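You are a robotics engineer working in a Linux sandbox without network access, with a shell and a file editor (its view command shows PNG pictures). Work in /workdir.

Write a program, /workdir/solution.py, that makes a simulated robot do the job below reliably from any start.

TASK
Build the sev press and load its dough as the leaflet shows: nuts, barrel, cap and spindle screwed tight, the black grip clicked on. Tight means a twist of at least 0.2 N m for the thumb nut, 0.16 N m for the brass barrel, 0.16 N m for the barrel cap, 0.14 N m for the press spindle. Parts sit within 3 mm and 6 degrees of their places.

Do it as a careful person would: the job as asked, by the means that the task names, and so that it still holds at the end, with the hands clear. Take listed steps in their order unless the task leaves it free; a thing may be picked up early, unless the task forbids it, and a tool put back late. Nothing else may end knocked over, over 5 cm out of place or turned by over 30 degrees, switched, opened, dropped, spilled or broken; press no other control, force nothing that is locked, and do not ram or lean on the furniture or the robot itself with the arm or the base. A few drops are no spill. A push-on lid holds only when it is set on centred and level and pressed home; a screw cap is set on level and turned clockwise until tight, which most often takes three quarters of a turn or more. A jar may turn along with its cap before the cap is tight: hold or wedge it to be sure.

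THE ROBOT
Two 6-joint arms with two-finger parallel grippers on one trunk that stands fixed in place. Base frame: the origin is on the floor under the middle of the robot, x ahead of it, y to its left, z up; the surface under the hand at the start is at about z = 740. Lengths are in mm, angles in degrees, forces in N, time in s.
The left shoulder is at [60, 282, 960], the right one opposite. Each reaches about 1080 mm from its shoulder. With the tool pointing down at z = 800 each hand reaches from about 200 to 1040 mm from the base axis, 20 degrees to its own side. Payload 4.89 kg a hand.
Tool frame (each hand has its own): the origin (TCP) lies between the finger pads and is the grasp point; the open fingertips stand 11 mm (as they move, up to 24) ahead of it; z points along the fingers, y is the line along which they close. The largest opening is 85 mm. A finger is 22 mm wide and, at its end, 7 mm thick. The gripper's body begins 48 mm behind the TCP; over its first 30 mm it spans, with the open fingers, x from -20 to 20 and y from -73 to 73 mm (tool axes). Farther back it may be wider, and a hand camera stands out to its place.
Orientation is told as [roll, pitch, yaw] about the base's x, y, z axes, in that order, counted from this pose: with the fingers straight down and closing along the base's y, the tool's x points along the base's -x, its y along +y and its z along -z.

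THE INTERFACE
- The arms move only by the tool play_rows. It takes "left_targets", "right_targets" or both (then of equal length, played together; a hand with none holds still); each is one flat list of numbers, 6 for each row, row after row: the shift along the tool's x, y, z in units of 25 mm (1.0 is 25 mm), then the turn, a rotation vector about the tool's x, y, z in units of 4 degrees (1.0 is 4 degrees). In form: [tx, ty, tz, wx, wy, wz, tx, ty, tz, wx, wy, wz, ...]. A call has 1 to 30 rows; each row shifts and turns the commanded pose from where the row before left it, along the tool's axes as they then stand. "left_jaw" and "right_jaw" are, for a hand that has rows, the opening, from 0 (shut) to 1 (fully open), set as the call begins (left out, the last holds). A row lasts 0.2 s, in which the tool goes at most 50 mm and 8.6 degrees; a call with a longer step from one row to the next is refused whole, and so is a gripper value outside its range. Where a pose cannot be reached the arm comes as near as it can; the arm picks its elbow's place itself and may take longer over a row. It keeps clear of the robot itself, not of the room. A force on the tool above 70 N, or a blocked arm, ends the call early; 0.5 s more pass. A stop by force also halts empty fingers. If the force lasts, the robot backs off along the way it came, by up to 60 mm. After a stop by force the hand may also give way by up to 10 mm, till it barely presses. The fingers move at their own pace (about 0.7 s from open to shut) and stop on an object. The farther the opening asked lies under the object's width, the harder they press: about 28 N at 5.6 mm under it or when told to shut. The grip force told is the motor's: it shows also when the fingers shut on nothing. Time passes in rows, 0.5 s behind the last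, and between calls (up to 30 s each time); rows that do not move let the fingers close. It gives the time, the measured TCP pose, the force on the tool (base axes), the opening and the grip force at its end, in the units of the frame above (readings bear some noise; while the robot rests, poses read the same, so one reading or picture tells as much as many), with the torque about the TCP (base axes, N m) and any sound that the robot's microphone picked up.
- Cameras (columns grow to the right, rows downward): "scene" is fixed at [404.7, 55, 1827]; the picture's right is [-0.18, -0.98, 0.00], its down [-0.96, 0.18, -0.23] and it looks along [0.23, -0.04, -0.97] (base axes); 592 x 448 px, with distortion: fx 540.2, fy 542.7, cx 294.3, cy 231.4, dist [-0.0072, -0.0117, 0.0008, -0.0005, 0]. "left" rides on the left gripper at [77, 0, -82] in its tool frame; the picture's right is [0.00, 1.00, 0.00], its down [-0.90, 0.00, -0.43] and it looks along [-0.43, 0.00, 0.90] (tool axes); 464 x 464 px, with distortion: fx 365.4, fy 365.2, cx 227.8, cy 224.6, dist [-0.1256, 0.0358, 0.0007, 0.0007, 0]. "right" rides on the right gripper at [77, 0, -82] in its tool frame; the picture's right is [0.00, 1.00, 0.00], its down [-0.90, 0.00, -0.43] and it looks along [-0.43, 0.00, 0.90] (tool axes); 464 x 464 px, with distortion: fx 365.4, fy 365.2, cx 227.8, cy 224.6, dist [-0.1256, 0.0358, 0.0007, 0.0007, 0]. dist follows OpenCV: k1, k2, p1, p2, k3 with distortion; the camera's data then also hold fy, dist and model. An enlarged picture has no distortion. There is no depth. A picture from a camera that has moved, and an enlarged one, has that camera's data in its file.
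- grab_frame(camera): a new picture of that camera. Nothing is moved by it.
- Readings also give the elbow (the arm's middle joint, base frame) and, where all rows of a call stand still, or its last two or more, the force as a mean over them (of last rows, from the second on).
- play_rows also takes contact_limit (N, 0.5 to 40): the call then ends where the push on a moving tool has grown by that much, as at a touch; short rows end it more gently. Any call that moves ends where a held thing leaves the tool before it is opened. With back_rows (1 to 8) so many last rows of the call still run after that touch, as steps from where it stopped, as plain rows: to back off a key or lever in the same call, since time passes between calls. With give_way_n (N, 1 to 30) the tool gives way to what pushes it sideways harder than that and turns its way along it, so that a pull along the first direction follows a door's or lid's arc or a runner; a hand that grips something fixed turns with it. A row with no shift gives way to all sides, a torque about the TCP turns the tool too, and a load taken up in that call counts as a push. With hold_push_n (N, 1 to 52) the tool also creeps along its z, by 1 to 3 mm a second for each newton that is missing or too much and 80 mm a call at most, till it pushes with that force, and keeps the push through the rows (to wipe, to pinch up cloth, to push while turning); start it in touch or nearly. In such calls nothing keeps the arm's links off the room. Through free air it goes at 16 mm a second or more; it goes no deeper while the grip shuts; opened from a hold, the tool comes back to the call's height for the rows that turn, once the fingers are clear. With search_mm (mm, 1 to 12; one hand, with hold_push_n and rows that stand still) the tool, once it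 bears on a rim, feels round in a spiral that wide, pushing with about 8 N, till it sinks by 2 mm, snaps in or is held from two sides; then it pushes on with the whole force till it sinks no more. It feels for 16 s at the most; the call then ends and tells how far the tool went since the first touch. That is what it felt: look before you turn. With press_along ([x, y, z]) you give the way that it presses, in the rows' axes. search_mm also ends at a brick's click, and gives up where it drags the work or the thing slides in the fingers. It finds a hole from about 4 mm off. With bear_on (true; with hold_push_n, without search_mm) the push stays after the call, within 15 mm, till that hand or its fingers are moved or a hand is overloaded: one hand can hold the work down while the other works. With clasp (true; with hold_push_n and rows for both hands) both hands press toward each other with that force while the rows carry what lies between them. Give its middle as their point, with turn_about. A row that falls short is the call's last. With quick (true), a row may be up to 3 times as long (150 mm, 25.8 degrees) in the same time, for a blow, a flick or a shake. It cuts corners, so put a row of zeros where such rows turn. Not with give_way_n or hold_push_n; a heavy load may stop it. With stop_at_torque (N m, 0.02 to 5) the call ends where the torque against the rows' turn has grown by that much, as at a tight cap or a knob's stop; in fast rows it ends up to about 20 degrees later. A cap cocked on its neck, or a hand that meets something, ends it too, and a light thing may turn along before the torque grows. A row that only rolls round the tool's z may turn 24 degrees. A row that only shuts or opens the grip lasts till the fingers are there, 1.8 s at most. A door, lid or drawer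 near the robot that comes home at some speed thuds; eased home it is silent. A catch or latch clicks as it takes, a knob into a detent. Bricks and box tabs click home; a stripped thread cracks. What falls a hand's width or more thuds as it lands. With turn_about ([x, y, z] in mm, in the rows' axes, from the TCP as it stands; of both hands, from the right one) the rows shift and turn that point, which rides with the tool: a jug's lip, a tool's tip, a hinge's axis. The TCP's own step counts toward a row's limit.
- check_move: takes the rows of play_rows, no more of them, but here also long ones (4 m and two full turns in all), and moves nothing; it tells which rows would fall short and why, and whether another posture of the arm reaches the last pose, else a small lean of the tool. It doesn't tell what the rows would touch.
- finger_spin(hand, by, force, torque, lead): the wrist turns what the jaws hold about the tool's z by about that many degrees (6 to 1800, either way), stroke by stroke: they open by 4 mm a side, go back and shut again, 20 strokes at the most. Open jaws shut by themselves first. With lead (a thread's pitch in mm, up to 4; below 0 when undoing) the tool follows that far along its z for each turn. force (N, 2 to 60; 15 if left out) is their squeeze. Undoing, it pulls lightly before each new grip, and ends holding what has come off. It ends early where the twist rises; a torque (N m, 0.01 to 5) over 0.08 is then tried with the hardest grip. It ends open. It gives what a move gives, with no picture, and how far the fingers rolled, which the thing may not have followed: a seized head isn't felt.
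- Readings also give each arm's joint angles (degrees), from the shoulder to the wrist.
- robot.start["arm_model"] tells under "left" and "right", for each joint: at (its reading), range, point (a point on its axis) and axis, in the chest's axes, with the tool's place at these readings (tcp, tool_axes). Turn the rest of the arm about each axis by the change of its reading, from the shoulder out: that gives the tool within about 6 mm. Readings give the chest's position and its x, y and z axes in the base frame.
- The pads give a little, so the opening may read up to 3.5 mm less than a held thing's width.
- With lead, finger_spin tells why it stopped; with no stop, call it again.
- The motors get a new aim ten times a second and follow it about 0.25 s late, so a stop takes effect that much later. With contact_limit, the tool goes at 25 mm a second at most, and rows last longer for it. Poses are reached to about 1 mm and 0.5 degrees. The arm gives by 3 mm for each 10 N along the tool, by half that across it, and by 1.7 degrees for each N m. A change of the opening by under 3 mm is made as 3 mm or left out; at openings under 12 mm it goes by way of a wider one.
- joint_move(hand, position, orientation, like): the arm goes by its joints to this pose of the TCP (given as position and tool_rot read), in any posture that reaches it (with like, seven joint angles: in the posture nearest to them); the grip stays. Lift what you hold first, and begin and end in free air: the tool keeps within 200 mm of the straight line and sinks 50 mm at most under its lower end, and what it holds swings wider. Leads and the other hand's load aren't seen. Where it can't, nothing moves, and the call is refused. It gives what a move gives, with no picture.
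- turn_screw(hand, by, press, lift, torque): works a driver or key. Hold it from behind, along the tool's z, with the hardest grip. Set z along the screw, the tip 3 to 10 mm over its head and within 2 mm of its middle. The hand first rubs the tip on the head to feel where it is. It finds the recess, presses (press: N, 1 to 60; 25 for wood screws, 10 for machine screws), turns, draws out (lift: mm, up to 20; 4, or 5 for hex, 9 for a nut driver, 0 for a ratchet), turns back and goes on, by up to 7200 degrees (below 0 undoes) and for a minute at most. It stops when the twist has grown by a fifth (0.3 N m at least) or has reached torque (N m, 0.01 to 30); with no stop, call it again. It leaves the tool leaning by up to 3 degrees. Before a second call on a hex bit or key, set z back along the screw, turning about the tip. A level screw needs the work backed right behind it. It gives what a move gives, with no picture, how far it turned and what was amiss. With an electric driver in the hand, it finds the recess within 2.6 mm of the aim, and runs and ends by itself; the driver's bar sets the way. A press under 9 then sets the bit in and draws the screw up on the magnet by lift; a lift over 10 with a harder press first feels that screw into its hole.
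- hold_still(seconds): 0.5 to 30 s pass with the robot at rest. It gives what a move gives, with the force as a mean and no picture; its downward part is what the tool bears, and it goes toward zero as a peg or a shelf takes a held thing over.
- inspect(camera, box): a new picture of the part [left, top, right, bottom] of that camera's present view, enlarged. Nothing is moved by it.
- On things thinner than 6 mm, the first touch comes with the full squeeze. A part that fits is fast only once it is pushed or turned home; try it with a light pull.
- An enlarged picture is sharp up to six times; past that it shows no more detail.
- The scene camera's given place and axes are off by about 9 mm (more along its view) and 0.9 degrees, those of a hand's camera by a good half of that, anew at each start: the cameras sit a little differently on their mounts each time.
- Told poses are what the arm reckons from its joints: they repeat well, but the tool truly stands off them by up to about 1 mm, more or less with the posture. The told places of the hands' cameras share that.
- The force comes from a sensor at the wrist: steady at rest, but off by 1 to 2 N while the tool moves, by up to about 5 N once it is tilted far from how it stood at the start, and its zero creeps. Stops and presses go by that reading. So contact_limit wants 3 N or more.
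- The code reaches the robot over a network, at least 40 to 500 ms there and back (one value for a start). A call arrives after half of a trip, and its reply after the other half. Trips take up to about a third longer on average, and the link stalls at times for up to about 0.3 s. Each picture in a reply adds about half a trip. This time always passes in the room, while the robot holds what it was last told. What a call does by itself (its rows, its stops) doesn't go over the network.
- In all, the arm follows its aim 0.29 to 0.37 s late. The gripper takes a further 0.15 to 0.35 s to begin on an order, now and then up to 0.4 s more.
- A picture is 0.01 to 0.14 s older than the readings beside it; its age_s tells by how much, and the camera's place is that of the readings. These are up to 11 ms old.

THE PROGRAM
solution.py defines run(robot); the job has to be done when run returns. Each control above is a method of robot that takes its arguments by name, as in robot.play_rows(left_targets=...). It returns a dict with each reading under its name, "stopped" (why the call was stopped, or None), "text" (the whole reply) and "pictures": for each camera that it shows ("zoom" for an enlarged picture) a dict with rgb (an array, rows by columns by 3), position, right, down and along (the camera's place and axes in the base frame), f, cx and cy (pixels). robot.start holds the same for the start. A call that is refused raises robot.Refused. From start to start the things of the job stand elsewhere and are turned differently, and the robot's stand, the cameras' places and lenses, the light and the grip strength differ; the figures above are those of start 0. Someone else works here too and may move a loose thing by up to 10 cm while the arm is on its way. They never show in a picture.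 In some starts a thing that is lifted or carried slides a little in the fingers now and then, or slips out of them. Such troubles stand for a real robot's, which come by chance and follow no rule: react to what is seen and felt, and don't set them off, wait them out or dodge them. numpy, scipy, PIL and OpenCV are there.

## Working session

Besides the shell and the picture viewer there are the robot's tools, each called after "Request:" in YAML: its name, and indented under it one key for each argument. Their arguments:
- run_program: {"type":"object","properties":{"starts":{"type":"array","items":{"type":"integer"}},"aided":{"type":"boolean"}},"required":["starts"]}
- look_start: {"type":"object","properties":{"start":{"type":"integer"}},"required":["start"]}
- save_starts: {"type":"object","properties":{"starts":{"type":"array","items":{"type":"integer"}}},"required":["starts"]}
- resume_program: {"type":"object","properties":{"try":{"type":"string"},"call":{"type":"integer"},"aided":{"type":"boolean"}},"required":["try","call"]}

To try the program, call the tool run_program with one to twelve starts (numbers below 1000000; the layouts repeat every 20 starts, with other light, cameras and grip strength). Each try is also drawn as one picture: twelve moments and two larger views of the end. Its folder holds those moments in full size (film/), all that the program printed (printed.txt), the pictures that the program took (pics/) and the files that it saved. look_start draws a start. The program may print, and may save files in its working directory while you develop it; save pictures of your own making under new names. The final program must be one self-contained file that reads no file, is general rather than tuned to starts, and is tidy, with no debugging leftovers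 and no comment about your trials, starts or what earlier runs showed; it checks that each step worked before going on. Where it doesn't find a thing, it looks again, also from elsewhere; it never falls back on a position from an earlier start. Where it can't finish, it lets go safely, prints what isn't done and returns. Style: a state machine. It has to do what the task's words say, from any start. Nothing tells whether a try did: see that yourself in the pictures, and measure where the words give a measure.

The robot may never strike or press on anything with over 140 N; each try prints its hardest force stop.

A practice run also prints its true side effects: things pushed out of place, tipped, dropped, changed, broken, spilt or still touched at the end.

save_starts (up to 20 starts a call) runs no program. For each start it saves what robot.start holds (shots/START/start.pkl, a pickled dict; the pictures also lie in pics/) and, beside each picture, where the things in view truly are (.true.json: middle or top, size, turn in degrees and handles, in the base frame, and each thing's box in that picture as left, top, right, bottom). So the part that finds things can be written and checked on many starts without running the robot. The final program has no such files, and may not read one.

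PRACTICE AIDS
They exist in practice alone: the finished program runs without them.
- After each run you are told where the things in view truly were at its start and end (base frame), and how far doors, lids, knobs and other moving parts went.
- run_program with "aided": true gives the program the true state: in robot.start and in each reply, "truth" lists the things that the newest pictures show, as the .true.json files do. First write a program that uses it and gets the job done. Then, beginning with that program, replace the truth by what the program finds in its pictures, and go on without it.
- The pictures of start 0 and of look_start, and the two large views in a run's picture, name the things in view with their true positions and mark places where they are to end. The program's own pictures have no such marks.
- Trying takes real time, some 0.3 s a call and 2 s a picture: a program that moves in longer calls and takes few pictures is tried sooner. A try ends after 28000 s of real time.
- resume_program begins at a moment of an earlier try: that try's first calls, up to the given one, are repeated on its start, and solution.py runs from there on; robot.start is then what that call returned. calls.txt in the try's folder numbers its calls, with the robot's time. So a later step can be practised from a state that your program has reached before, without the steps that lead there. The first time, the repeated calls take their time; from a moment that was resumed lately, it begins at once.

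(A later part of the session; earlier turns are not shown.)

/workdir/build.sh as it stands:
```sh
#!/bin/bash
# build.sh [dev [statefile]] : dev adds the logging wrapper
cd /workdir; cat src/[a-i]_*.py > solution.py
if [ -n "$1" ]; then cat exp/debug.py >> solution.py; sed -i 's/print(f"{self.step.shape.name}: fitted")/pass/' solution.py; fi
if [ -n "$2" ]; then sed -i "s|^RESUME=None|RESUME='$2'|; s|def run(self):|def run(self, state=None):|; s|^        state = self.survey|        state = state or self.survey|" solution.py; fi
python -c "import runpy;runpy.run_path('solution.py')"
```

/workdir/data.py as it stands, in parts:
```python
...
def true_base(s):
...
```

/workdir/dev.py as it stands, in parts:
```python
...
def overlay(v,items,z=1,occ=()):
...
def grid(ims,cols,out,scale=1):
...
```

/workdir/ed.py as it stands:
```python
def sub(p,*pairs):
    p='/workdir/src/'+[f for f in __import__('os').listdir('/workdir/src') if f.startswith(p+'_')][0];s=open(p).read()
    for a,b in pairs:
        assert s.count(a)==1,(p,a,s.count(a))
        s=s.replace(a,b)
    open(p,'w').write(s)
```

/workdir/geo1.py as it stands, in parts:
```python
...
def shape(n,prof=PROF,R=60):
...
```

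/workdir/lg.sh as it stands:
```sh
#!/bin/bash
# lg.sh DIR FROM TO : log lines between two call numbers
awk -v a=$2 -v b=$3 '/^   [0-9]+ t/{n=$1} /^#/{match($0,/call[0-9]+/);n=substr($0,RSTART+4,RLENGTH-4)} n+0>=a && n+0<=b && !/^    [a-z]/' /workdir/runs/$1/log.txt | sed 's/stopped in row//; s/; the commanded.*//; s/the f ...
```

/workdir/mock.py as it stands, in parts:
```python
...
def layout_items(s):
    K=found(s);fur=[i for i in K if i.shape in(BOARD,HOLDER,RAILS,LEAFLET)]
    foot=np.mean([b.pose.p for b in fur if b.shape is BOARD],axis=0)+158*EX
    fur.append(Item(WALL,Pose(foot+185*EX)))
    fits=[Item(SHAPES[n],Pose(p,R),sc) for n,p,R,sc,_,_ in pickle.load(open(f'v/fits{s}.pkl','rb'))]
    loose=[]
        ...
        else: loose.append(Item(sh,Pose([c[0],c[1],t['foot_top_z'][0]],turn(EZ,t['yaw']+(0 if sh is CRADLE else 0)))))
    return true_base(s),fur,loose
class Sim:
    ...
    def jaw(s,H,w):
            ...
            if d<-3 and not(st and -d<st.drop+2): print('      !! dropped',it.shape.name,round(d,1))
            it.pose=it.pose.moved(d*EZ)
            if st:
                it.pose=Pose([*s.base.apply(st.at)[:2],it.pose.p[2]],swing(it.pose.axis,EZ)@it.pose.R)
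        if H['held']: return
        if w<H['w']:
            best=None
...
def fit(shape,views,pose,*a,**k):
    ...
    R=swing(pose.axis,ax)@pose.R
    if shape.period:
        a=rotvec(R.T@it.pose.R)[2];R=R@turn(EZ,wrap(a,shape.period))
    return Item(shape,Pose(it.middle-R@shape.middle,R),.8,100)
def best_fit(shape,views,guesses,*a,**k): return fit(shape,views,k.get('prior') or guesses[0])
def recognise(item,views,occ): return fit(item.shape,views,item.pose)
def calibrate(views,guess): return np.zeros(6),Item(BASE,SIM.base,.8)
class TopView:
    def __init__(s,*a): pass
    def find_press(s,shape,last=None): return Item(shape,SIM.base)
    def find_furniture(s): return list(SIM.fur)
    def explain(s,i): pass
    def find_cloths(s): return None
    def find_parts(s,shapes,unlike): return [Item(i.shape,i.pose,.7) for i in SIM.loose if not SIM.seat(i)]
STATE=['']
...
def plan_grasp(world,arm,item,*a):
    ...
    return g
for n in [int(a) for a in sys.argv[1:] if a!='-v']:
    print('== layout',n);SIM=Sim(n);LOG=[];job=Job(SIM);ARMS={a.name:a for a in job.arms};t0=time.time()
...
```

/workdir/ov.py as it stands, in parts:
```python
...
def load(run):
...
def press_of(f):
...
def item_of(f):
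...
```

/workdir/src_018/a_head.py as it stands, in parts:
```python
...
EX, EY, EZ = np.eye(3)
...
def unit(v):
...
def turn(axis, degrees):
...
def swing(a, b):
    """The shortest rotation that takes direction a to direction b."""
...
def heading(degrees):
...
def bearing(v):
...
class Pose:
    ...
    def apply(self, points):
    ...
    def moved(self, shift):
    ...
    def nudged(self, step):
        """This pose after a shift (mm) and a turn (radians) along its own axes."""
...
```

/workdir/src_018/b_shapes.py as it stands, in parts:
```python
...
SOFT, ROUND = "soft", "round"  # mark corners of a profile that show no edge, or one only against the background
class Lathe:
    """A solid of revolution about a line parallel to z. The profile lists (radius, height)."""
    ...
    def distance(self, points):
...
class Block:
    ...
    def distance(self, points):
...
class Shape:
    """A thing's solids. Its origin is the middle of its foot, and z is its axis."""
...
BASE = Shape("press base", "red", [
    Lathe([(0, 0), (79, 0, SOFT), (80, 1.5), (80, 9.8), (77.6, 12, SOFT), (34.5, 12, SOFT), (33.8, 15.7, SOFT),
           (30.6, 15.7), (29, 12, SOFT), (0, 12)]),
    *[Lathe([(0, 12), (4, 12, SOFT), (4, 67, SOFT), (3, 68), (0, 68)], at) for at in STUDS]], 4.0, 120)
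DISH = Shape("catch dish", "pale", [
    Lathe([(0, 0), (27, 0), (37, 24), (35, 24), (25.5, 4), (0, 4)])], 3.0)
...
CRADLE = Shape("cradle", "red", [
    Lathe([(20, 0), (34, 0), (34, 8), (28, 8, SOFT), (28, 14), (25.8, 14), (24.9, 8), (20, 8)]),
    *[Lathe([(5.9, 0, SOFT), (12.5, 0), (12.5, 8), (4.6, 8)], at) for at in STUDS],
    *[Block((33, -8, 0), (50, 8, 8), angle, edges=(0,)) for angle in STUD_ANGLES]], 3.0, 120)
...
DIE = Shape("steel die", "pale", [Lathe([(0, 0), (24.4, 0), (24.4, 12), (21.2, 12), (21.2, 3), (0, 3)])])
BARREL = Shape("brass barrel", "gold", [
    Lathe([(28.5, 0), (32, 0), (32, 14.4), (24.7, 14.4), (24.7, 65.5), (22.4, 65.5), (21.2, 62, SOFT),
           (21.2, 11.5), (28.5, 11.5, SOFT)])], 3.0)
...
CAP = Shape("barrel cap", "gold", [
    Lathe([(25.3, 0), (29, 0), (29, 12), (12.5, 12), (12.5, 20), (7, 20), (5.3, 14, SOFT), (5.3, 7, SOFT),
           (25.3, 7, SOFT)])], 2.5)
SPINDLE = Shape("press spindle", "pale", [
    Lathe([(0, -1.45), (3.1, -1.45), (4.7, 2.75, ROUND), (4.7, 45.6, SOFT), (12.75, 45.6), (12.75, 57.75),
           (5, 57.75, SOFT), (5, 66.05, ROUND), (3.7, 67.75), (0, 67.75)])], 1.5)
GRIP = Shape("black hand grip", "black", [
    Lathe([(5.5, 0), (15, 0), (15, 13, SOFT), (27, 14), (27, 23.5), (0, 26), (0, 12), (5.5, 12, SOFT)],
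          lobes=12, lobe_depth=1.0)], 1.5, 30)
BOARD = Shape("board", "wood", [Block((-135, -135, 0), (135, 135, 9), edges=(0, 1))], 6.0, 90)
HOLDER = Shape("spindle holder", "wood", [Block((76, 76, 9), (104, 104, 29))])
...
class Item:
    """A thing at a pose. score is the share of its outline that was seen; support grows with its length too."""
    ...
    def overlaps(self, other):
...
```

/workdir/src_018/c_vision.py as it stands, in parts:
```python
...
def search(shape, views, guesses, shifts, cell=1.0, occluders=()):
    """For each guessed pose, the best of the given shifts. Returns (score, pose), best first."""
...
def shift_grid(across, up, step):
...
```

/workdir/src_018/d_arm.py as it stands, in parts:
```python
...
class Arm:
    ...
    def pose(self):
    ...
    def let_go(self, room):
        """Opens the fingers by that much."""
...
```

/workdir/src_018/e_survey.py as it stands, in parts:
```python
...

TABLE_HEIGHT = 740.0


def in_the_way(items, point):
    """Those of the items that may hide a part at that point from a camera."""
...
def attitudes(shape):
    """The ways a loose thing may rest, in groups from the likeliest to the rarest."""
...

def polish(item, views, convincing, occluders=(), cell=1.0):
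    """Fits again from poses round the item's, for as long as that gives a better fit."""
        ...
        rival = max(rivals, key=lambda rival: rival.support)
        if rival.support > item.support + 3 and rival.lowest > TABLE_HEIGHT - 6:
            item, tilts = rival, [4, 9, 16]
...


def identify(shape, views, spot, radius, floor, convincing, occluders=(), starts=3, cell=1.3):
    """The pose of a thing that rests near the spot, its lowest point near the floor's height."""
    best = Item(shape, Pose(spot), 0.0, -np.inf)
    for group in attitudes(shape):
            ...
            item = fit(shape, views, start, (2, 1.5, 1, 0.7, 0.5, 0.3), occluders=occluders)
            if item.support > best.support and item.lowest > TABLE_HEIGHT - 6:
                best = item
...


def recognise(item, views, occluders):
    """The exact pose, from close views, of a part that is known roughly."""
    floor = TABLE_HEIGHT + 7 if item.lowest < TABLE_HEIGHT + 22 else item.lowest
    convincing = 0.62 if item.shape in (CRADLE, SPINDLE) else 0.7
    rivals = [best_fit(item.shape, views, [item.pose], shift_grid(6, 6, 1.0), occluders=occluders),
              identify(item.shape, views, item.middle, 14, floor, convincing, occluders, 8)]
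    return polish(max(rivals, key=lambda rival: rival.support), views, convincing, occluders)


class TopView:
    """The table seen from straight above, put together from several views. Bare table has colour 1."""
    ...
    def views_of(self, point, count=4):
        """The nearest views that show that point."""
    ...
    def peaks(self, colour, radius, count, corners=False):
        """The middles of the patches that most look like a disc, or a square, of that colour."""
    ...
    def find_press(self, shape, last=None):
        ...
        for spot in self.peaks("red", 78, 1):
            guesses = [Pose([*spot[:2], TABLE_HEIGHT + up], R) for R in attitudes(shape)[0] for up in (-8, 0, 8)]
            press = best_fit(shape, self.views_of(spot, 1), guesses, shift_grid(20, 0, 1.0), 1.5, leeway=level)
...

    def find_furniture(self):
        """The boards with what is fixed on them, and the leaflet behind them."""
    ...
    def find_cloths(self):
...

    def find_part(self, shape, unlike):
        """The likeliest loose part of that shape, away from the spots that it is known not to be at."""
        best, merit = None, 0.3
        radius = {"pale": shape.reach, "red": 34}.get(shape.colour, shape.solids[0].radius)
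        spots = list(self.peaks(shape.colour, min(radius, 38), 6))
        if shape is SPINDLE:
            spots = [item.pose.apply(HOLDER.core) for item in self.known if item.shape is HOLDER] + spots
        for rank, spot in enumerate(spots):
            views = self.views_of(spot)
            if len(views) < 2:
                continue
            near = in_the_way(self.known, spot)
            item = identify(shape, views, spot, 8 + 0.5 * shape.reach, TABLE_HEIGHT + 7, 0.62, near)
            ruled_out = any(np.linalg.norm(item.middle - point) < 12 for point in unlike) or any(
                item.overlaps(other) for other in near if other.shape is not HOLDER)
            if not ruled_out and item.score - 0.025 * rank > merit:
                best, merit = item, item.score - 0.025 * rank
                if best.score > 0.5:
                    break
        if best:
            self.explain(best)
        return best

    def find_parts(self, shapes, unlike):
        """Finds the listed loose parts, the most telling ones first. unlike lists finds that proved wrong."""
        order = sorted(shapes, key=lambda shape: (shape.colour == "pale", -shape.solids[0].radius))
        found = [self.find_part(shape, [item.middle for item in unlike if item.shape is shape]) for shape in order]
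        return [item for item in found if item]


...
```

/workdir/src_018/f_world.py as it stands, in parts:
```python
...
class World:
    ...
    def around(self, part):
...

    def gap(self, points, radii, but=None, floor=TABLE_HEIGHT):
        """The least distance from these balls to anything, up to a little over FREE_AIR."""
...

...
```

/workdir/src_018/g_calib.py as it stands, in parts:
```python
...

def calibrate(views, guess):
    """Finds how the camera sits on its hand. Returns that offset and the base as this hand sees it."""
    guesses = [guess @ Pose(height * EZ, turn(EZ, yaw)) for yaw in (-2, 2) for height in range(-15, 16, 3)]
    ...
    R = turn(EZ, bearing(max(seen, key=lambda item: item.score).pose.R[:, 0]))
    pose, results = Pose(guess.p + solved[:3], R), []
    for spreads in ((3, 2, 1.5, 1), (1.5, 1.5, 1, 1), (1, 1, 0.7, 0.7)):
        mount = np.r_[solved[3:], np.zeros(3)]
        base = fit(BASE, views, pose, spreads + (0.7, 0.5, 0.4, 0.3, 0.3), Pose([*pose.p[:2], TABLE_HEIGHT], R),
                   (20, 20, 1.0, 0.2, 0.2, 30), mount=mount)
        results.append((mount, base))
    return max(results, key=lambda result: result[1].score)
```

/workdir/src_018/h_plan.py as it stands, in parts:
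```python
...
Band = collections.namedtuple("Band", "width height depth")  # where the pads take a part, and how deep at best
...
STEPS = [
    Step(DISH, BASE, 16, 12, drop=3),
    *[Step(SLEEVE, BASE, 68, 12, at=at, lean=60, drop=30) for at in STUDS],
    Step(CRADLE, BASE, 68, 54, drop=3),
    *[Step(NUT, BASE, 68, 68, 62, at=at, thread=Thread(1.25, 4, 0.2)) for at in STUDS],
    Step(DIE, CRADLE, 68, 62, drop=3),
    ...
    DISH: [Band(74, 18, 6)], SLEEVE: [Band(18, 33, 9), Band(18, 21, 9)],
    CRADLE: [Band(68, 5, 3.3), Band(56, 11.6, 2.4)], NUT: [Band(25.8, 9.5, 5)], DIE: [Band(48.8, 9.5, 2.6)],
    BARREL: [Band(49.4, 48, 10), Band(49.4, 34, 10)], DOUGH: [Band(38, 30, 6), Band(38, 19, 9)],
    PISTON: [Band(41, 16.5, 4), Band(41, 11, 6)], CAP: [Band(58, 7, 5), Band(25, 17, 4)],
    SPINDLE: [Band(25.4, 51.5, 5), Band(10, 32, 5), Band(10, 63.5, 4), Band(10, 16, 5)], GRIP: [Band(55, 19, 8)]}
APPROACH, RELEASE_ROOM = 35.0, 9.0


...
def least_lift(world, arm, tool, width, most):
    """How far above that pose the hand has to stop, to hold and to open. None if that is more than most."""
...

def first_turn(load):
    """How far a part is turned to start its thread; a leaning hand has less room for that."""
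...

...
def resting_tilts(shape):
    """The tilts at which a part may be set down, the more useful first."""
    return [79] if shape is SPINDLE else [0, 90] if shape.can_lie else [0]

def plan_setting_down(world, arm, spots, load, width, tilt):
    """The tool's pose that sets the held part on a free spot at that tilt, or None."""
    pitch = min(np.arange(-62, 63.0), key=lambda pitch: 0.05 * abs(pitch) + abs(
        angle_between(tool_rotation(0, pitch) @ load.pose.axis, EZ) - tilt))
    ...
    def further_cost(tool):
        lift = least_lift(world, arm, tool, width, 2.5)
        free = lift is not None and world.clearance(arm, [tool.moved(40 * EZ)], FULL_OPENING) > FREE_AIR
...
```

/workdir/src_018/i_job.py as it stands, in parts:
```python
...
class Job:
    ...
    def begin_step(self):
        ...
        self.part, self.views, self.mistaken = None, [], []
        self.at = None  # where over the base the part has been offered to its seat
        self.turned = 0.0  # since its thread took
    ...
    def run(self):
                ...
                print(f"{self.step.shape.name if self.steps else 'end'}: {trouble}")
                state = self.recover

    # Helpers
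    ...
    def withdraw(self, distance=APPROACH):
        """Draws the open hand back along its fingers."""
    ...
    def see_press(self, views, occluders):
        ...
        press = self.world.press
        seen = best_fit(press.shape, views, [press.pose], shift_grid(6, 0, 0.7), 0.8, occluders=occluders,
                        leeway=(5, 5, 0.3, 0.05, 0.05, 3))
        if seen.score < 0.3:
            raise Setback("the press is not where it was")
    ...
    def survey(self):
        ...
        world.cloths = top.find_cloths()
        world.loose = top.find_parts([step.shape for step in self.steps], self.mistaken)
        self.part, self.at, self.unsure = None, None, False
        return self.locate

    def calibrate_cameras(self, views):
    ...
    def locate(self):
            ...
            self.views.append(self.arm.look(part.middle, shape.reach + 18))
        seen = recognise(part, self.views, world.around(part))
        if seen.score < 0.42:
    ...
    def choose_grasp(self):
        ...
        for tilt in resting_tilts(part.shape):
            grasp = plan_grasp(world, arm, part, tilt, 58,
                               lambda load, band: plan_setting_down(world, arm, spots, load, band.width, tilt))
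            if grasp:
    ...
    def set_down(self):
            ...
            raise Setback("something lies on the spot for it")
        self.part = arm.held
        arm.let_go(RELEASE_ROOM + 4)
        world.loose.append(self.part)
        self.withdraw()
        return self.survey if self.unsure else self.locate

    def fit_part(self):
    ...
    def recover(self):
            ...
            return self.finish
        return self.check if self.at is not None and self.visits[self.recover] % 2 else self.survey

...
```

```bash
cd /workdir && cat > e1.py <<'EOF'
from ed import sub
sub('b',('''DISH = Shape(''','''BARE_STUDS = Shape("studs", "pale", BASE.solids[1:], 2.0, 120)
DISH = Shape('''))
sub('g',('''def calibrate(views, guess):
    """Finds how the camera sits on its hand. Returns that offset and the base as this hand sees it."""''',
'''def calibrate(views, guess):
    """Finds how the camera sits on its hand. Returns that offset and the base as this hand sees it."""'''),
('''    pose, results = Pose(guess.p + solved[:3], R), []
    for spreads in ((3, 2, 1.5, 1), (1.5, 1.5, 1, 1), (1, 1, 0.7, 0.7)):
        mount = np.r_[solved[3:], np.zeros(3)]
        base = fit(BASE, views, pose, spreads + (0.7, 0.5, 0.4, 0.3, 0.3), Pose([*pose.p[:2], TABLE_HEIGHT], R),
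                   (20, 20, 1.0, 0.2, 0.2, 30), mount=mount)
        results.append((mount, base))
    return max(results, key=lambda result: result[1].score)
''','''
    def fit_both(pose, mount, spreads):
        prior = Pose([*pose.p[:2], TABLE_HEIGHT], turn(EZ, bearing(pose.R[:, 0])))
        return mount, fit(BASE, views, pose, spreads + (0.7, 0.5, 0.4, 0.3, 0.3), prior, (20, 20, 1.0, 0.2, 0.2, 30),
                          mount=mount)

    mount, base = max((fit_both(Pose(guess.p + solved[:3], R), np.r_[solved[3:], np.zeros(3)], spreads)
                       for spreads in ((3, 2, 1.5, 1), (1.5, 1.5, 1, 1), (1, 1, 0.7, 0.7))),
                      key=lambda result: result[1].score)
    for view in views:
        view.camera = view.told.nudged(mount)
    guesses = [base.pose @ Pose(R=turn(EZ, yaw)) for yaw in range(-60, 60)]  # only the faint studs tell the yaw
    return fit_both(search(BARE_STUDS, views, guesses, np.zeros((1, 3)), 0.7)[0][1], mount, (1, 0.7))
'''))
sub('e',('''    if shape.period:
        step = 6 if shape.reach > 50 else 10
        return [[turn(EZ, yaw) for yaw in range(0, shape.period, step)]]

    def leaning(tilts, step):
        return [turn(EZ, yaw) @ turn(EY, tilt) for tilt in tilts for yaw in range(0, 360, step)]

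    if shape is SPINDLE:
        return [[np.eye(3)] + leaning((76, 90), 10)]
    on_side = leaning((90,), 15) if shape.can_lie else []
    return [[np.eye(3), turn(EY, 180)], leaning((20,), 45) + on_side, leaning((45, 160), 30)]
''','''    def leaning(tilts, step, yaws=(0,)):
        return [turn(EZ, side) @ turn(EY, tilt) @ turn(EZ, yaw)
                for tilt in tilts for side in range(0, 360, step) for yaw in yaws]

    if shape is SPINDLE:
        return [[np.eye(3)] + leaning((76, 90), 10)]
    if shape is CRADLE:
        return [leaning((0, 180), 360, range(0, 120, 6)), leaning((20, 160), 60, range(0, 120, 12))]
    flat = leaning((0, 180), 360, range(0, shape.period or 1, 10))
    groups = [leaning((20,), 45), leaning((45, 160), 30), leaning((90,), 15)]
    return [flat, groups[0] + groups[2], groups[1]] if shape.can_lie else [flat, *groups]
'''),
('def polish(item, views, convincing, occluders=(), cell=1.0):','def polish(item, views, convincing, ground, occluders=(), cell=1.0):'),
('rival.support > item.support + 3 and rival.lowest > TABLE_HEIGHT - 6:','rival.support > item.support + 3 and rival.lowest > ground - SUNK:'),
('''TABLE_HEIGHT = 740.0
''','''TABLE_HEIGHT = 740.0
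SUNK = 6.0  # a fit that lies deeper than this under the ground is wrong
'''),
('''def identify(shape, views, spot, radius, floor, convincing, occluders=(), starts=3, cell=1.3):
    """The pose of a thing that rests near the spot, its lowest point near the floor's height."""
    best = Item(shape, Pose(spot), 0.0, -np.inf)''','''def identify(shape, views, spot, radius, ground, convincing, occluders=(), starts=3, cell=1.3):
    """The pose of a thing that rests near the spot, on or a little over the ground at that height."""
    best, floor = Item(shape, Pose(spot), 0.0, -np.inf), ground + 7'''),
('item.support > best.support and item.lowest > TABLE_HEIGHT - 6:','item.support > best.support and item.lowest > ground - SUNK:'),
('''def recognise(item, views, occluders):
    """The exact pose, from close views, of a part that is known roughly."""
    floor = TABLE_HEIGHT + 7 if item.lowest < TABLE_HEIGHT + 22 else item.lowest
    convincing = 0.62 if item.shape in (CRADLE, SPINDLE) else 0.7
    rivals = [best_fit(item.shape, views, [item.pose], shift_grid(6, 6, 1.0), occluders=occluders),
              identify(item.shape, views, item.middle, 14, floor, convincing, occluders, 8)]
    return polish(max(rivals, key=lambda rival: rival.support), views, convincing, occluders)
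''','''def recognise(item, views, ground, occluders):
    """The exact pose, from close views, of a part that is known roughly."""
    ground = ground if item.lowest < ground + 22 else item.lowest - 7
    convincing = 0.62 if item.shape in (CRADLE, SPINDLE) else 0.7
    rivals = [best_fit(item.shape, views, [item.pose], shift_grid(6, 6, 1.0), occluders=occluders),
              identify(item.shape, views, item.middle, 14, ground, convincing, occluders, 8)]
    best = max(rivals, key=lambda rival: (rival.lowest > ground - SUNK, rival.support))
    return polish(best, views, convincing, ground, occluders)
'''),
('''            guesses = [Pose([*spot[:2], TABLE_HEIGHT + up], R) for R in attitudes(shape)[0] for up in (-8, 0, 8)]''',
'''            guesses = [Pose([*spot[:2], TABLE_HEIGHT + up], turn(EZ, yaw))
                       for yaw in range(0, shape.period, 6) for up in (-8, 0, 8)]'''),
('''    def find_part(self, shape, unlike):
        """The likeliest loose part of that shape, away from the spots that it is known not to be at."""
        best, merit = None, 0.3
        radius = {"pale": shape.reach, "red": 34}.get(shape.colour, shape.solids[0].radius)
        spots = list(self.peaks(shape.colour, min(radius, 38), 6))
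        if shape is SPINDLE:
            spots = [item.pose.apply(HOLDER.core) for item in self.known if item.shape is HOLDER] + spots
        for rank, spot in enumerate(spots):
            views = self.views_of(spot)
            if len(views) < 2:
                continue
            near = in_the_way(self.known, spot)
            item = identify(shape, views, spot, 8 + 0.5 * shape.reach, TABLE_HEIGHT + 7, 0.62, near)
            ruled_out = any(np.linalg.norm(item.middle - point) < 12 for point in unlike) or any(
                item.overlaps(other) for other in near if other.shape is not HOLDER)
            if not ruled_out and item.score - 0.025 * rank > merit:
                best, merit = item, item.score - 0.025 * rank
                if best.score > 0.5:
                    break
        if best:
            self.explain(best)
        return best

    def find_parts(self, shapes, unlike):
        """Finds the listed loose parts, the most telling ones first. unlike lists finds that proved wrong."""
        order = sorted(shapes, key=lambda shape: (shape.colour == "pale", -shape.solids[0].radius))
        found = [self.find_part(shape, [item.middle for item in unlike if item.shape is shape]) for shape in order]
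        return [item for item in found if item]
''','''    def likely_spots(self, shape):
        """Where on the table the colours suggest a part of that shape."""
        radius = {"pale": shape.reach, "red": 34}.get(shape.colour, shape.solids[0].radius)
        spots = list(self.peaks(shape.colour, min(radius, 38), 6))
        if shape is SPINDLE:
            spots = [item.pose.apply(HOLDER.core) for item in self.known if item.shape is HOLDER] + spots
        return [np.array([*spot[:2], TABLE_HEIGHT]) for spot in spots]

    def find_part(self, shape, spots, radius, mistaken):
        """The likeliest part of that shape that rests near one of the spots, unlike the finds that proved wrong."""
        best, merit = None, 0.3
        for rank, spot in enumerate(spots):
            views = self.views_of(spot + 12 * EZ)
            if len(views) < 2:
                continue
            near = in_the_way(self.known, spot)
            item = identify(shape, views, spot, radius, spot[2], 0.62, near)
            wrong = any(other.shape is shape and np.linalg.norm(item.middle - other.middle) < 12 for other in mistaken)
            taken = any(item.overlaps(other) for other in near if other.shape is not HOLDER)
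            if not wrong and not taken and item.score - 0.025 * min(rank, 5) > merit:
                best, merit = item, item.score - 0.025 * min(rank, 5)
                if best.score > 0.5:
                    break
        if best:
            self.explain(best)
        return [best] if best else []

    def find_parts(self, shapes, mistaken):
        """Finds the listed parts on the table, the most telling ones first."""
        order = sorted(shapes, key=lambda shape: (shape.colour == "pale", -shape.solids[0].radius))
        return [item for shape in order
                for item in self.find_part(shape, self.likely_spots(shape), 8 + 0.5 * shape.reach, mistaken)]
'''))
sub('f',('''    def gap(self, points, radii''','''    def ground_under(self, part):
        """The height of the board that the part lies wholly on, or else of the table."""
        shadow = part.cloud * [1, 1, 0] + (TABLE_HEIGHT + 1) * EZ
        on_board = any(item.shape is BOARD and item.distance(shadow).max() < 0 for item in self.furniture)
        return TABLE_HEIGHT + BOARD.height * on_board

    def gap(self, points, radii'''))
sub('h',('''    DIE''' if 0 else '''NUT: [Band(25.8, 9.5, 5)], DIE: [Band(48.8, 9.5, 2.6)],''','''NUT: [Band(25.8, 9.5, 5)],
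    DIE: [Band(48.8, 9.5, 2.6), Band(48.8, 4, 3)],'''),
('''APPROACH, RELEASE_ROOM = 35.0, 9.0''','''APPROACH, RELEASE_ROOM = 35.0, 9.0
TOPPLING_TILT = 72  # a flat part that is stood on its rim at this tilt falls the right way up'''),
('''    return [79] if shape is SPINDLE else [0, 90] if shape.can_lie else [0]''',
'''    return [79] if shape is SPINDLE else [0, 90 if shape.can_lie else TOPPLING_TILT]'''),
('''np.arange(-62, 63.0)''','''np.arange(-70, 71.0)'''),
('''        lift = least_lift(world, arm, tool, width, 2.5)''','''        lift = least_lift(world, arm, tool, width, 12 if tilt == TOPPLING_TILT else 2.5)'''))
sub('i',('''        self.at = None  # where over''','''        self.failed = None  # the state in which the last setback came
        self.at = None  # where over'''),
('''                state = self.recover
''','''                self.failed, state = state, self.recover
'''),
('''        seen = best_fit(press.shape, views, [press.pose], shift_grid(6, 0, 0.7), 0.8, occluders=occluders,
                        leeway=(5, 5, 0.3, 0.05, 0.05, 3))
''','''        knocked = self.failed or self.visits[self.fit_part] > 1
        guesses = [press.pose @ Pose(R=turn(EZ, yaw)) for yaw in (range(-9, 10, 3) if knocked else [0])]
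        seen = best_fit(press.shape, views, guesses, shift_grid(6, 0, 0.7), 0.8, 2, occluders,
                        leeway=(5, 5, 0.3, 0.05, 0.05, 3))
'''),
('''        world.loose = top.find_parts([step.shape for step in self.steps], self.mistaken)
        self.part, self.at, self.unsure = None, None, False
        return self.locate
''','''        shape, wanted = self.step.shape, [step.shape for step in self.steps]
        world.loose = top.find_parts(wanted, self.mistaken)
        if self.failed and sum(item.shape is shape and item.score > 0.5 for item in world.loose) < wanted.count(shape):
            world.loose += top.find_part(shape, world.press.pose.apply(perches(self.step)), 28, self.mistaken)
        self.part, self.unsure = None, False
        return self.locate if self.at is None else self.check
'''),
('''recognise(part, self.views, world.around(part))''','''recognise(part, self.views, world.ground_under(part), world.around(part))'''),
('''            grasp = plan_grasp(world, arm, part, tilt, 58,
''','''            grasp = plan_grasp(world, arm, part, tilt, 70 if tilt == TOPPLING_TILT else 58,
'''),
('''        self.part = arm.held
        arm.let_go(RELEASE_ROOM + 4)
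        world.loose.append(self.part)
        self.withdraw()
        return self.survey if self.unsure else self.locate
''','''        self.part, self.at = arm.held, None
        arm.let_go(RELEASE_ROOM + 4)
        world.loose.append(self.part)
        self.withdraw()
        toppled = not shape.can_lie and 20 < self.part.pose.tilt < 160
        return self.survey if self.unsure or toppled else self.locate
'''),
('''        return self.check if self.at is not None and self.visits[self.recover] % 2 else self.survey''',
'''        return self.survey if self.at is None or self.failed in (self.check, self.survey) else self.check'''))
sub('h',('''def first_turn(load):''','''def perches(step):
    """Where on the press, in its own frame, the part may have come to rest after a fall."""
    on_base = [56 * heading(angle) + 10 * EZ for angle in range(0, 360, 45)]
    return [step.at + step.rest * EZ, step.at + step.entry * EZ, 14 * EZ, *on_base]


def first_turn(load):'''))
EOF
python e1.py && sed -i 's/def recognise(item,views,occ)/def recognise(item,views,g,occ)/' mock.py && ./build.sh && echo built
```

```text
built
```

```bash
cd /workdir && cat > t26.py <<'EOF'
exec(open('ov.py').read().split("if __name__")[0])
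def brief(it): return f"{it.shape.name} sc{it.score:.2f} su{it.support:.0f} p{it.pose.p.round(1).tolist()} tilt{it.pose.tilt:.1f} yaw{bearing(it.pose.R[:,0]):.1f}"
run='018_start25';V,F=load(run)
for f in [f for f in F if f[1]=='calibrate']:
    vs=[view(run,n,V) for n in f[2]];t=time.time()
    m,b=calibrate(vs,Pose([*f[4][:2],740],turn(EZ,bearing(f[5][:,0]))));print(m.round(3),brief(b),time.time()-t)
run='018_start30';V,F=load(run)
ims=[]
for f in [f for f in F if f[1]=='recognise' and f[3]==GRIP.name]:
    vs=[view(run,n,V) for n in f[2]];t=time.time()
    it=recognise(item_of(f),vs,740,[]);print(f[2],brief(item_of(f)),'->',brief(it),time.time()-t)
    ims.append(overlay(vs[0],[it]))
grid(ims[-3:],3,'v/a.png')
for a,b in((545,570),(589,614)):
    vs=[view(run,n,V) for n in sorted(V) if a<n<=b];t=time.time()
    top=TopView(vs);w=press_of(F[-1]);w.furniture=top.find_furniture()
    for i in w.fitted+w.furniture: top.explain(i)
    top.find_cloths()
    print(len(vs),[brief(i) for i in top.find_parts([GRIP],[])],time.time()-t)
vs=[view(run,n,V) for n in sorted(V) if 639<n<=664];t=time.time()
top=TopView(vs);w=press_of(F[-1])
for i in w.fitted: top.explain(i)
print([brief(i) for i in top.find_part(GRIP,w.press.pose.apply(perches(STEPS[-1])),28,[])],time.time()-t)
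EOF
python t26.py
```

```text
[-3.619e+00 -4.710e-01 -3.660e+00 -1.000e-03  5.000e-03 -5.000e-03] press base sc0.85 su796 p[705.5, 94.6, 740.3] tilt0.1 yaw20.3 5.006746768951416
[ 1.4710e+00  1.5160e+00  1.0674e+01 -1.0000e-03  0.0000e+00 -5.0000e-03] press base sc0.86 su772 p[705.8, 94.2, 739.5] tilt0.1 yaw20.4 4.045391798019409
[490, 492] black hand grip sc0.72 su0 p[560.4, -222.7, 739.7] tilt0.5 yaw-2.4 -> black hand grip sc0.72 su160 p[560.4, -222.7, 739.7] tilt0.5 yaw-2.4 1.3439526557922363
[496, 498] black hand grip sc0.14 su0 p[548.1, -229.4, 763.1] tilt17.3 yaw-0.5 -> black hand grip sc0.19 su-49 p[533.7, -238.7, 799.6] tilt95.3 yaw167.2 8.346068143844604
[528, 530] black hand grip sc0.78 su0 p[497.4, -256.6, 739.9] tilt0.2 yaw-1.4 -> black hand grip sc0.78 su183 p[497.4, -256.6, 739.9] tilt0.2 yaw-1.4 1.650317907333374
[573, 575] black hand grip sc0.46 su0 p[434.6, -208.5, 737.7] tilt0.5 yaw-4.4 -> black hand grip sc0.58 su152 p[433.7, -208.9, 767.1] tilt178.1 yaw175.3 5.991081237792969
[617, 619] black hand grip sc0.76 su0 p[471.9, 171.6, 728.7] tilt0.5 yaw1.3 -> black hand grip sc0.62 su179 p[471.9, 172.0, 766.6] tilt179.0 yaw-178.8 5.838642597198486
16 ['black hand grip sc0.61 su340 p[434.5, -210.0, 766.8] tilt178.1 yaw175.6'] 9.772795915603638
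16 ['black hand grip sc0.64 su378 p[472.1, 171.3, 766.7] tilt179.1 yaw-178.9'] 8.22351861000061
['black hand grip sc0.56 su140 p[749.5, 97.6, 960.3] tilt176.6 yaw153.8'] 7.06298303604126
```

View /workdir/v/a.png

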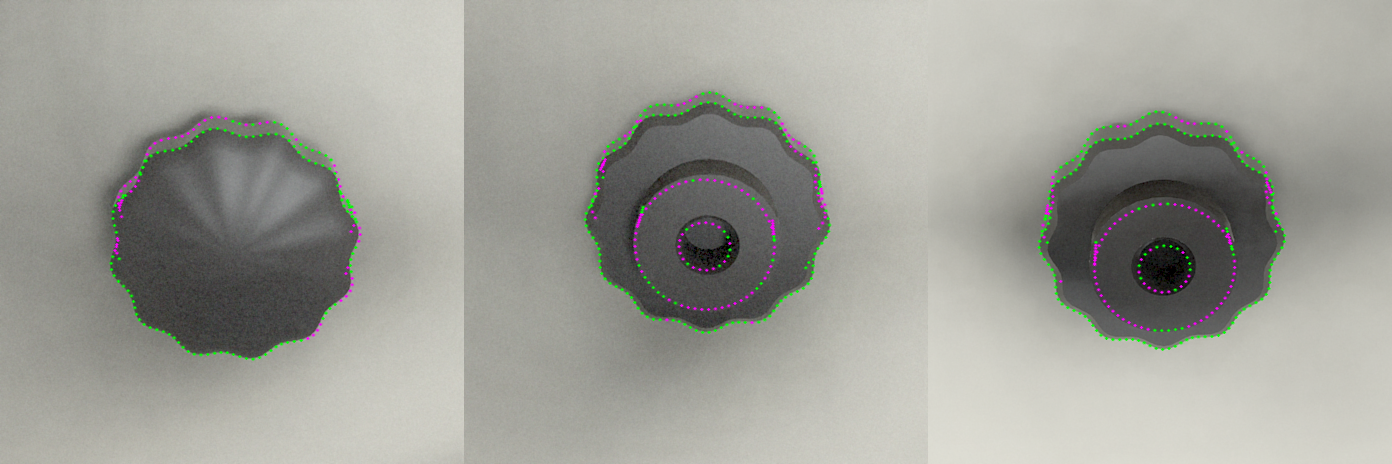

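```bash
cd /workdir && cat > t27.py <<'EOF'
exec(open('ov.py').read().split("if __name__")[0])
def brief(it): return f"sc{it.score:.2f} su{it.support:.0f} z{it.pose.p[2]:.1f} t{it.pose.tilt:.0f}"
run='018_start30';V,F=load(run)
sets=[[view(run,n,V) for n in ns] for ns in((573,575,577),(617,619,621))]
starts=[recognise(Item(GRIP,Pose(p)),vs,740,[]).pose for p,vs in zip(([434.6,-208.5,740],[472,172,740]),sets)]
def mk(rs,rh,zc,zl=14): return Shape('g','black',[Lathe([(rh,0),(rs,0),(rs,zc),(25,zc,SOFT),(27,zl),(27,23.5),(0,26),(0,12),(rh,12,SOFT)],lobes=12,lobe_depth=1.0)],1.5,30)
for a in [(15,5.5,12),(15.5,6.5,12),(16,6.5,12),(16,7,12),(16.5,6.5,12),(16,6.5,11),(16,6.5,13),(16,6.5,12,15)]:
    sh=mk(*a);print(a,[brief(fit(sh,vs,p)) for vs,p in zip(sets,starts)])
EOF
python t27.py
```

```text
(15, 5.5, 12) ['sc0.59 su247 z767.5 t179', 'sc0.61 su272 z766.4 t179']
(15.5, 6.5, 12) ['sc0.65 su315 z767.4 t180', 'sc0.69 su357 z766.2 t180']
(16, 6.5, 12) ['sc0.71 su384 z767.1 t180', 'sc0.75 su427 z765.9 t180']
(16, 7, 12) ['sc0.71 su390 z766.8 t180', 'sc0.77 su441 z765.7 t180']
(16.5, 6.5, 12) ['sc0.64 su317 z767.2 t180', 'sc0.67 su351 z766.2 t179']
(16, 6.5, 11) ['sc0.71 su384 z767.1 t180', 'sc0.76 su434 z766.0 t180']
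(16, 6.5, 13) ['sc0.70 su373 z767.1 t180', 'sc0.74 su406 z765.9 t180']
(16, 6.5, 12, 15) ['sc0.66 su342 z767.4 t179', 'sc0.69 su364 z766.7 t179']
```

```bash
cd /workdir && python - <<'EOF'
from ed import sub
sub('b',('''    Lathe([(5.5, 0), (15, 0), (15, 13, SOFT), (27, 14), (27, 23.5), (0, 26), (0, 12), (5.5, 12, SOFT)],
          lobes=12, lobe_depth=1.0)], 1.5, 30)''','''    Lathe([(6.9, 0), (16, 0), (16, 11.5), (25, 11.5, SOFT), (27, 14), (27, 23.5), (0, 26), (0, 11), (6.9, 11, SOFT)],
          lobes=12, lobe_depth=1.0)], 1.5, 30)'''))
s=open('mock.py').read()
s=s.replace("""    return true_base(s),fur,loose""","""    if '-i' in sys.argv:
        for i in loose:
            if i.shape in(DISH,CRADLE,DIE,CAP,GRIP,BARREL) and i.shape.name.split()[-1] not in os.environ.get('SKIP',''):
                low=i.lowest;m=i.middle;R=turn(EZ,bearing(i.pose.R[:,0]))@turn(EY,180)
                if i.shape is CRADLE: m=np.array([500,330,0.]) if s%2 else m;low=740 if s%2 else 757
                i.pose=Pose([m[0],m[1],low+i.shape.height],R)
    return true_base(s),fur,loose""")
s=s.replace("""            it.pose=it.pose.moved(d*EZ)
            if st:""","""            it.pose=it.pose.moved(d*EZ)
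            if not it.shape.can_lie and 20<it.pose.tilt<90:
                print('      topple',it.shape.name,'from',round(it.pose.tilt),'lift',round(-d,1))
                it.pose=Pose([*(it.middle-unit(it.pose.axis*[1,1,0])*.7*it.shape.radius)[:2],740],swing(it.pose.axis,EZ)@it.pose.R)
            if st:""")
s=s.replace("if a!='-v']","if a[0]!='-']")
s=s.replace("    def find_parts(s,","    def find_part(s,*a): return []\n    def find_parts(s,")
open('mock.py','w').write(s)
EOF
(python mock.py -i 1 > v/o1.txt 2>&1 & SKIP=dish python mock.py -i 3 > v/o2.txt 2>&1; wait); cut -c1-300 v/o1.txt v/o2.txt
```

```text
== layout 1
      topple catch dish from 72 lift 0.6
   catch dish t131: survey locate [tilt180 tool40 lean140 w74 h18 open85] pick/l set_down survey locate pick/r fit_part check
      topple cradle from 72 lift 0.5
   cradle t306: locate [tilt180 tool40 lean140 w68 h5 open82] pick/l set_down survey locate pick/l fit_part check
   thumb nut t614: locate [tilt90 tool50 lean40 w25.8 h9.5 open40] pick/l set_down locate pick/r fit_part start_thread screw check
      !! dropped steel die -7.5
      topple steel die from 72 lift 7.5
   steel die t692: locate [tilt180 tool40 lean140 w48.8 h4 open63] pick/r set_down survey locate pick/r fit_part check
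      !! brass barrel in board [ 878. -174.  777.] pick
   brass barrel t799: locate [tilt180 tool50 lean130 w49.4 h34 open63] pick/r set_down locate [tilt90 tool40 lean50 w49.4 h48 open63] pick/l set_down locate pick/l fit_part start_thread screw check
   dough roll t886: locate pick/r set_down locate pick/l fit_part check
      topple barrel cap from 72 lift 0.0
   barrel cap t1026: locate [tilt180 tool40 lean140 w58 h7 open72] pick/l set_down survey locate pick/l fit_part start_thread screw check
      !! press spindle in board [849.  -7. 779.] pick
   press spindle t1136: locate [tilt79 tool1 lean80 w25.4 h51.5 open39] pick/r set_down locate [tilt79 tool29 lean50 w25.4 h51.5 open39] pick/l fit_part start_thread check screw check
      !! dropped black hand grip -4.2
      topple black hand grip from 72 lift 4.2
   black hand grip t1231: locate [tilt180 tool40 lean140 w55 h19 open69] pick/l set_down survey locate pick/l fit_part click check
The press is built and loaded.
   finish | sim 1234s calls 778 real 36s
== layout 3
   catch dish t80: survey locate pick/l fit_part check
      !! cradle in board [495. 328. 762.] pick
      topple cradle from 72 lift 0.0
   cradle t250: locate [tilt180 tool40 lean140 w68 h5 open82] pick/l set_down survey locate pick/l fit_part check
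      !! steel die in board [533. -26. 767.] pick
      !! dropped steel die -6.7
      topple steel die from 72 lift 6.7
   steel die t613: locate [tilt180 tool40 lean140 w48.8 h4 open63] pick/r(5s) set_down survey locate pick/r fit_part check
   brass barrel t719: locate [tilt180 tool50 lean130 w49.4 h48 open63] pick/r set_down locate [tilt90 tool40 lean50 w49.4 h48 open63] pick/r set_down locate pick/r fit_part start_thread screw check
      topple barrel cap from 72 lift 0.5
   barrel cap t900: locate [tilt180 tool40 lean140 w58 h7 open72] pick/r set_down survey locate pick/r fit_part start_thread screw check
   press spindle t980: locate [tilt80 tool41 lean40 w25.4 h51.5 open39] pick/r fit_part start_thread check screw check
      !! dropped black hand grip -5.3
      topple black hand grip from 72 lift 5.3
   black hand grip t1073: locate [tilt180 tool40 lean140 w55 h19 open69] pick/r set_down survey locate pick/r fit_part click check
The press is built and loaded.
   finish | sim 1078s calls 680 real 30s
```

```bash
cd /workdir && ./lg.sh 018_start29 330 385 200 | grep -v '^   [0-9]' 
```

```text
  found 
# locate thumb nut call335 t571.7
  > locate.recognise v[338,340] thumb nut sc0.81 su183 p[611.8,329.7,764.0] tilt179.8 yaw180.0 TRUE [612.0,331.0,756.0] tilt180 z[749.0,764.0]
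# pick thumb nut call340 t597.3
  > grasp None
  > grasp None
  > grasp tool40 lean140 Band(width=25.8,height=9.5,depth=5) pad[ 6.5  0.  22.9] open40
  > pick.fit v[338,340,342] thumb nut sc0.84 su274 p[611.9,329.7,763.8] tilt179.8 yaw-119.1 TRUE [612.0,331.0,756.0] tilt180 z[749.0,764.0]
  > pick.fit v[342] thumb nut sc0.77 su92 p[611.9,329.7,763.7] tilt179.8 yaw-119.1 TRUE [612.0,331.0,756.0] tilt180 z[749.0,764.0]
# set_down thumb nut call345 t612.3
  > see_load.fit v[347] thumb nut sc0.33 su12 p[537.1,86.6,775.9] tilt90.1 yaw-149.9 TRUE [541.0,81.0,775.0] tilt90 z[758.0,791.0]
  > see_load.best_fit v[347] thumb nut sc0.70 su78 p[536.4,86.8,774.1] tilt90.5 yaw-149.2 TRUE [541.0,81.0,775.0] tilt90 z[758.0,791.0]
# locate thumb nut call350 t624.4
  > locate.recognise v[353,355] thumb nut sc0.82 su186 p[534.6,86.2,751.6] tilt89.9 yaw-60.0 TRUE [539.0,80.0,752.0] tilt90 z[735.0,769.0]
# pick thumb nut call355 t634.5
  > grasp None
  > grasp tool50 lean40 Band(width=25.8,height=9.5,depth=5) pad[-4.   0.  21.9] open40
  > pick.fit v[353,355,357] thumb nut sc0.85 su264 p[534.5,86.4,751.9] tilt90.0 yaw-59.9 TRUE [539.0,80.0,752.0] tilt90 z[735.0,769.0]
  > pick.fit v[357] thumb nut sc0.77 su80 p[534.4,86.6,752.1] tilt90.3 yaw119.9 TRUE [539.0,80.0,752.0] tilt90 z[735.0,769.0]
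# set_down thumb nut call360 t647.6
  > see_load.fit v[362] thumb nut sc0.55 su58 p[534.7,86.6,778.0] tilt90.5 yaw133.4 TRUE [539.0,80.0,778.0] tilt91 z[761.0,795.0]
  > see_load.best_fit v[362] thumb nut sc0.56 su59 p[534.6,86.5,778.4] tilt90.8 yaw153.1 TRUE [539.0,80.0,778.0] tilt91 z[761.0,795.0]
# locate thumb nut call365 t655.6
  > locate.recognise v[367,369] thumb nut sc0.85 su174 p[534.9,86.6,751.5] tilt90.1 yaw120.0 TRUE [540.0,81.0,752.0] tilt90 z[735.0,769.0]
# pick thumb nut call369 t660.3
  > grasp None
  > grasp tool50 lean40 Band(width=25.8,height=9.5,depth=5) pad[-4.   0.  21.9] open40
  > pick.fit v[367,369,371] thumb nut sc0.86 su251 p[534.8,86.8,751.9] tilt90.1 yaw119.9 TRUE [540.0,81.0,752.0] tilt90 z[735.0,769.0]
  > pick.fit v[371] thumb nut sc0.76 su79 p[534.8,87.0,752.3] tilt90.2 yaw119.9 TRUE [540.0,81.0,752.0] tilt90 z[735.0,769.0]
# set_down thumb nut call375 t675.6
  > see_load.fit v[377] thumb nut sc0.53 su54 p[540.5,79.2,765.4] tilt0.4 yaw-30.3 TRUE [541.0,80.0,773.0] tilt0 z[765.0,781.0]
  > see_load.best_fit v[377] thumb nut sc0.53 su56 p[540.0,79.2,765.6] tilt0.4 yaw-30.5 TRUE [541.0,80.0,773.0] tilt0 z[765.0,781.0]
# locate thumb nut call380 t684.8
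  > locate.recognise v[382,384] thumb nut sc0.84 su138 p[539.7,80.2,739.1] tilt0.4 yaw0.0 TRUE [541.0,81.0,747.0] tilt0 z[740.0,755.0]
# pick thumb nut call384 t690.0
  > grasp tool0 lean0 Band(width=25.8,height=9.5,depth=5) pad[ 0.   0.  18.9] open40
  > pick.fit v[382,384,386] thumb nut sc0.86 su206 p[539.6,80.2,739.3] tilt0.1 yaw129.8 TRUE [541.0,81.0,747.0] tilt0 z[740.0,755.0]
  > pick.fit v[386] thumb nut sc0.78 su70 p[539.5,80.2,739.4] tilt0.3 yaw129.8 TRUE [541.0,81.0,747.0] tilt0 z[740.0,755.0]
```

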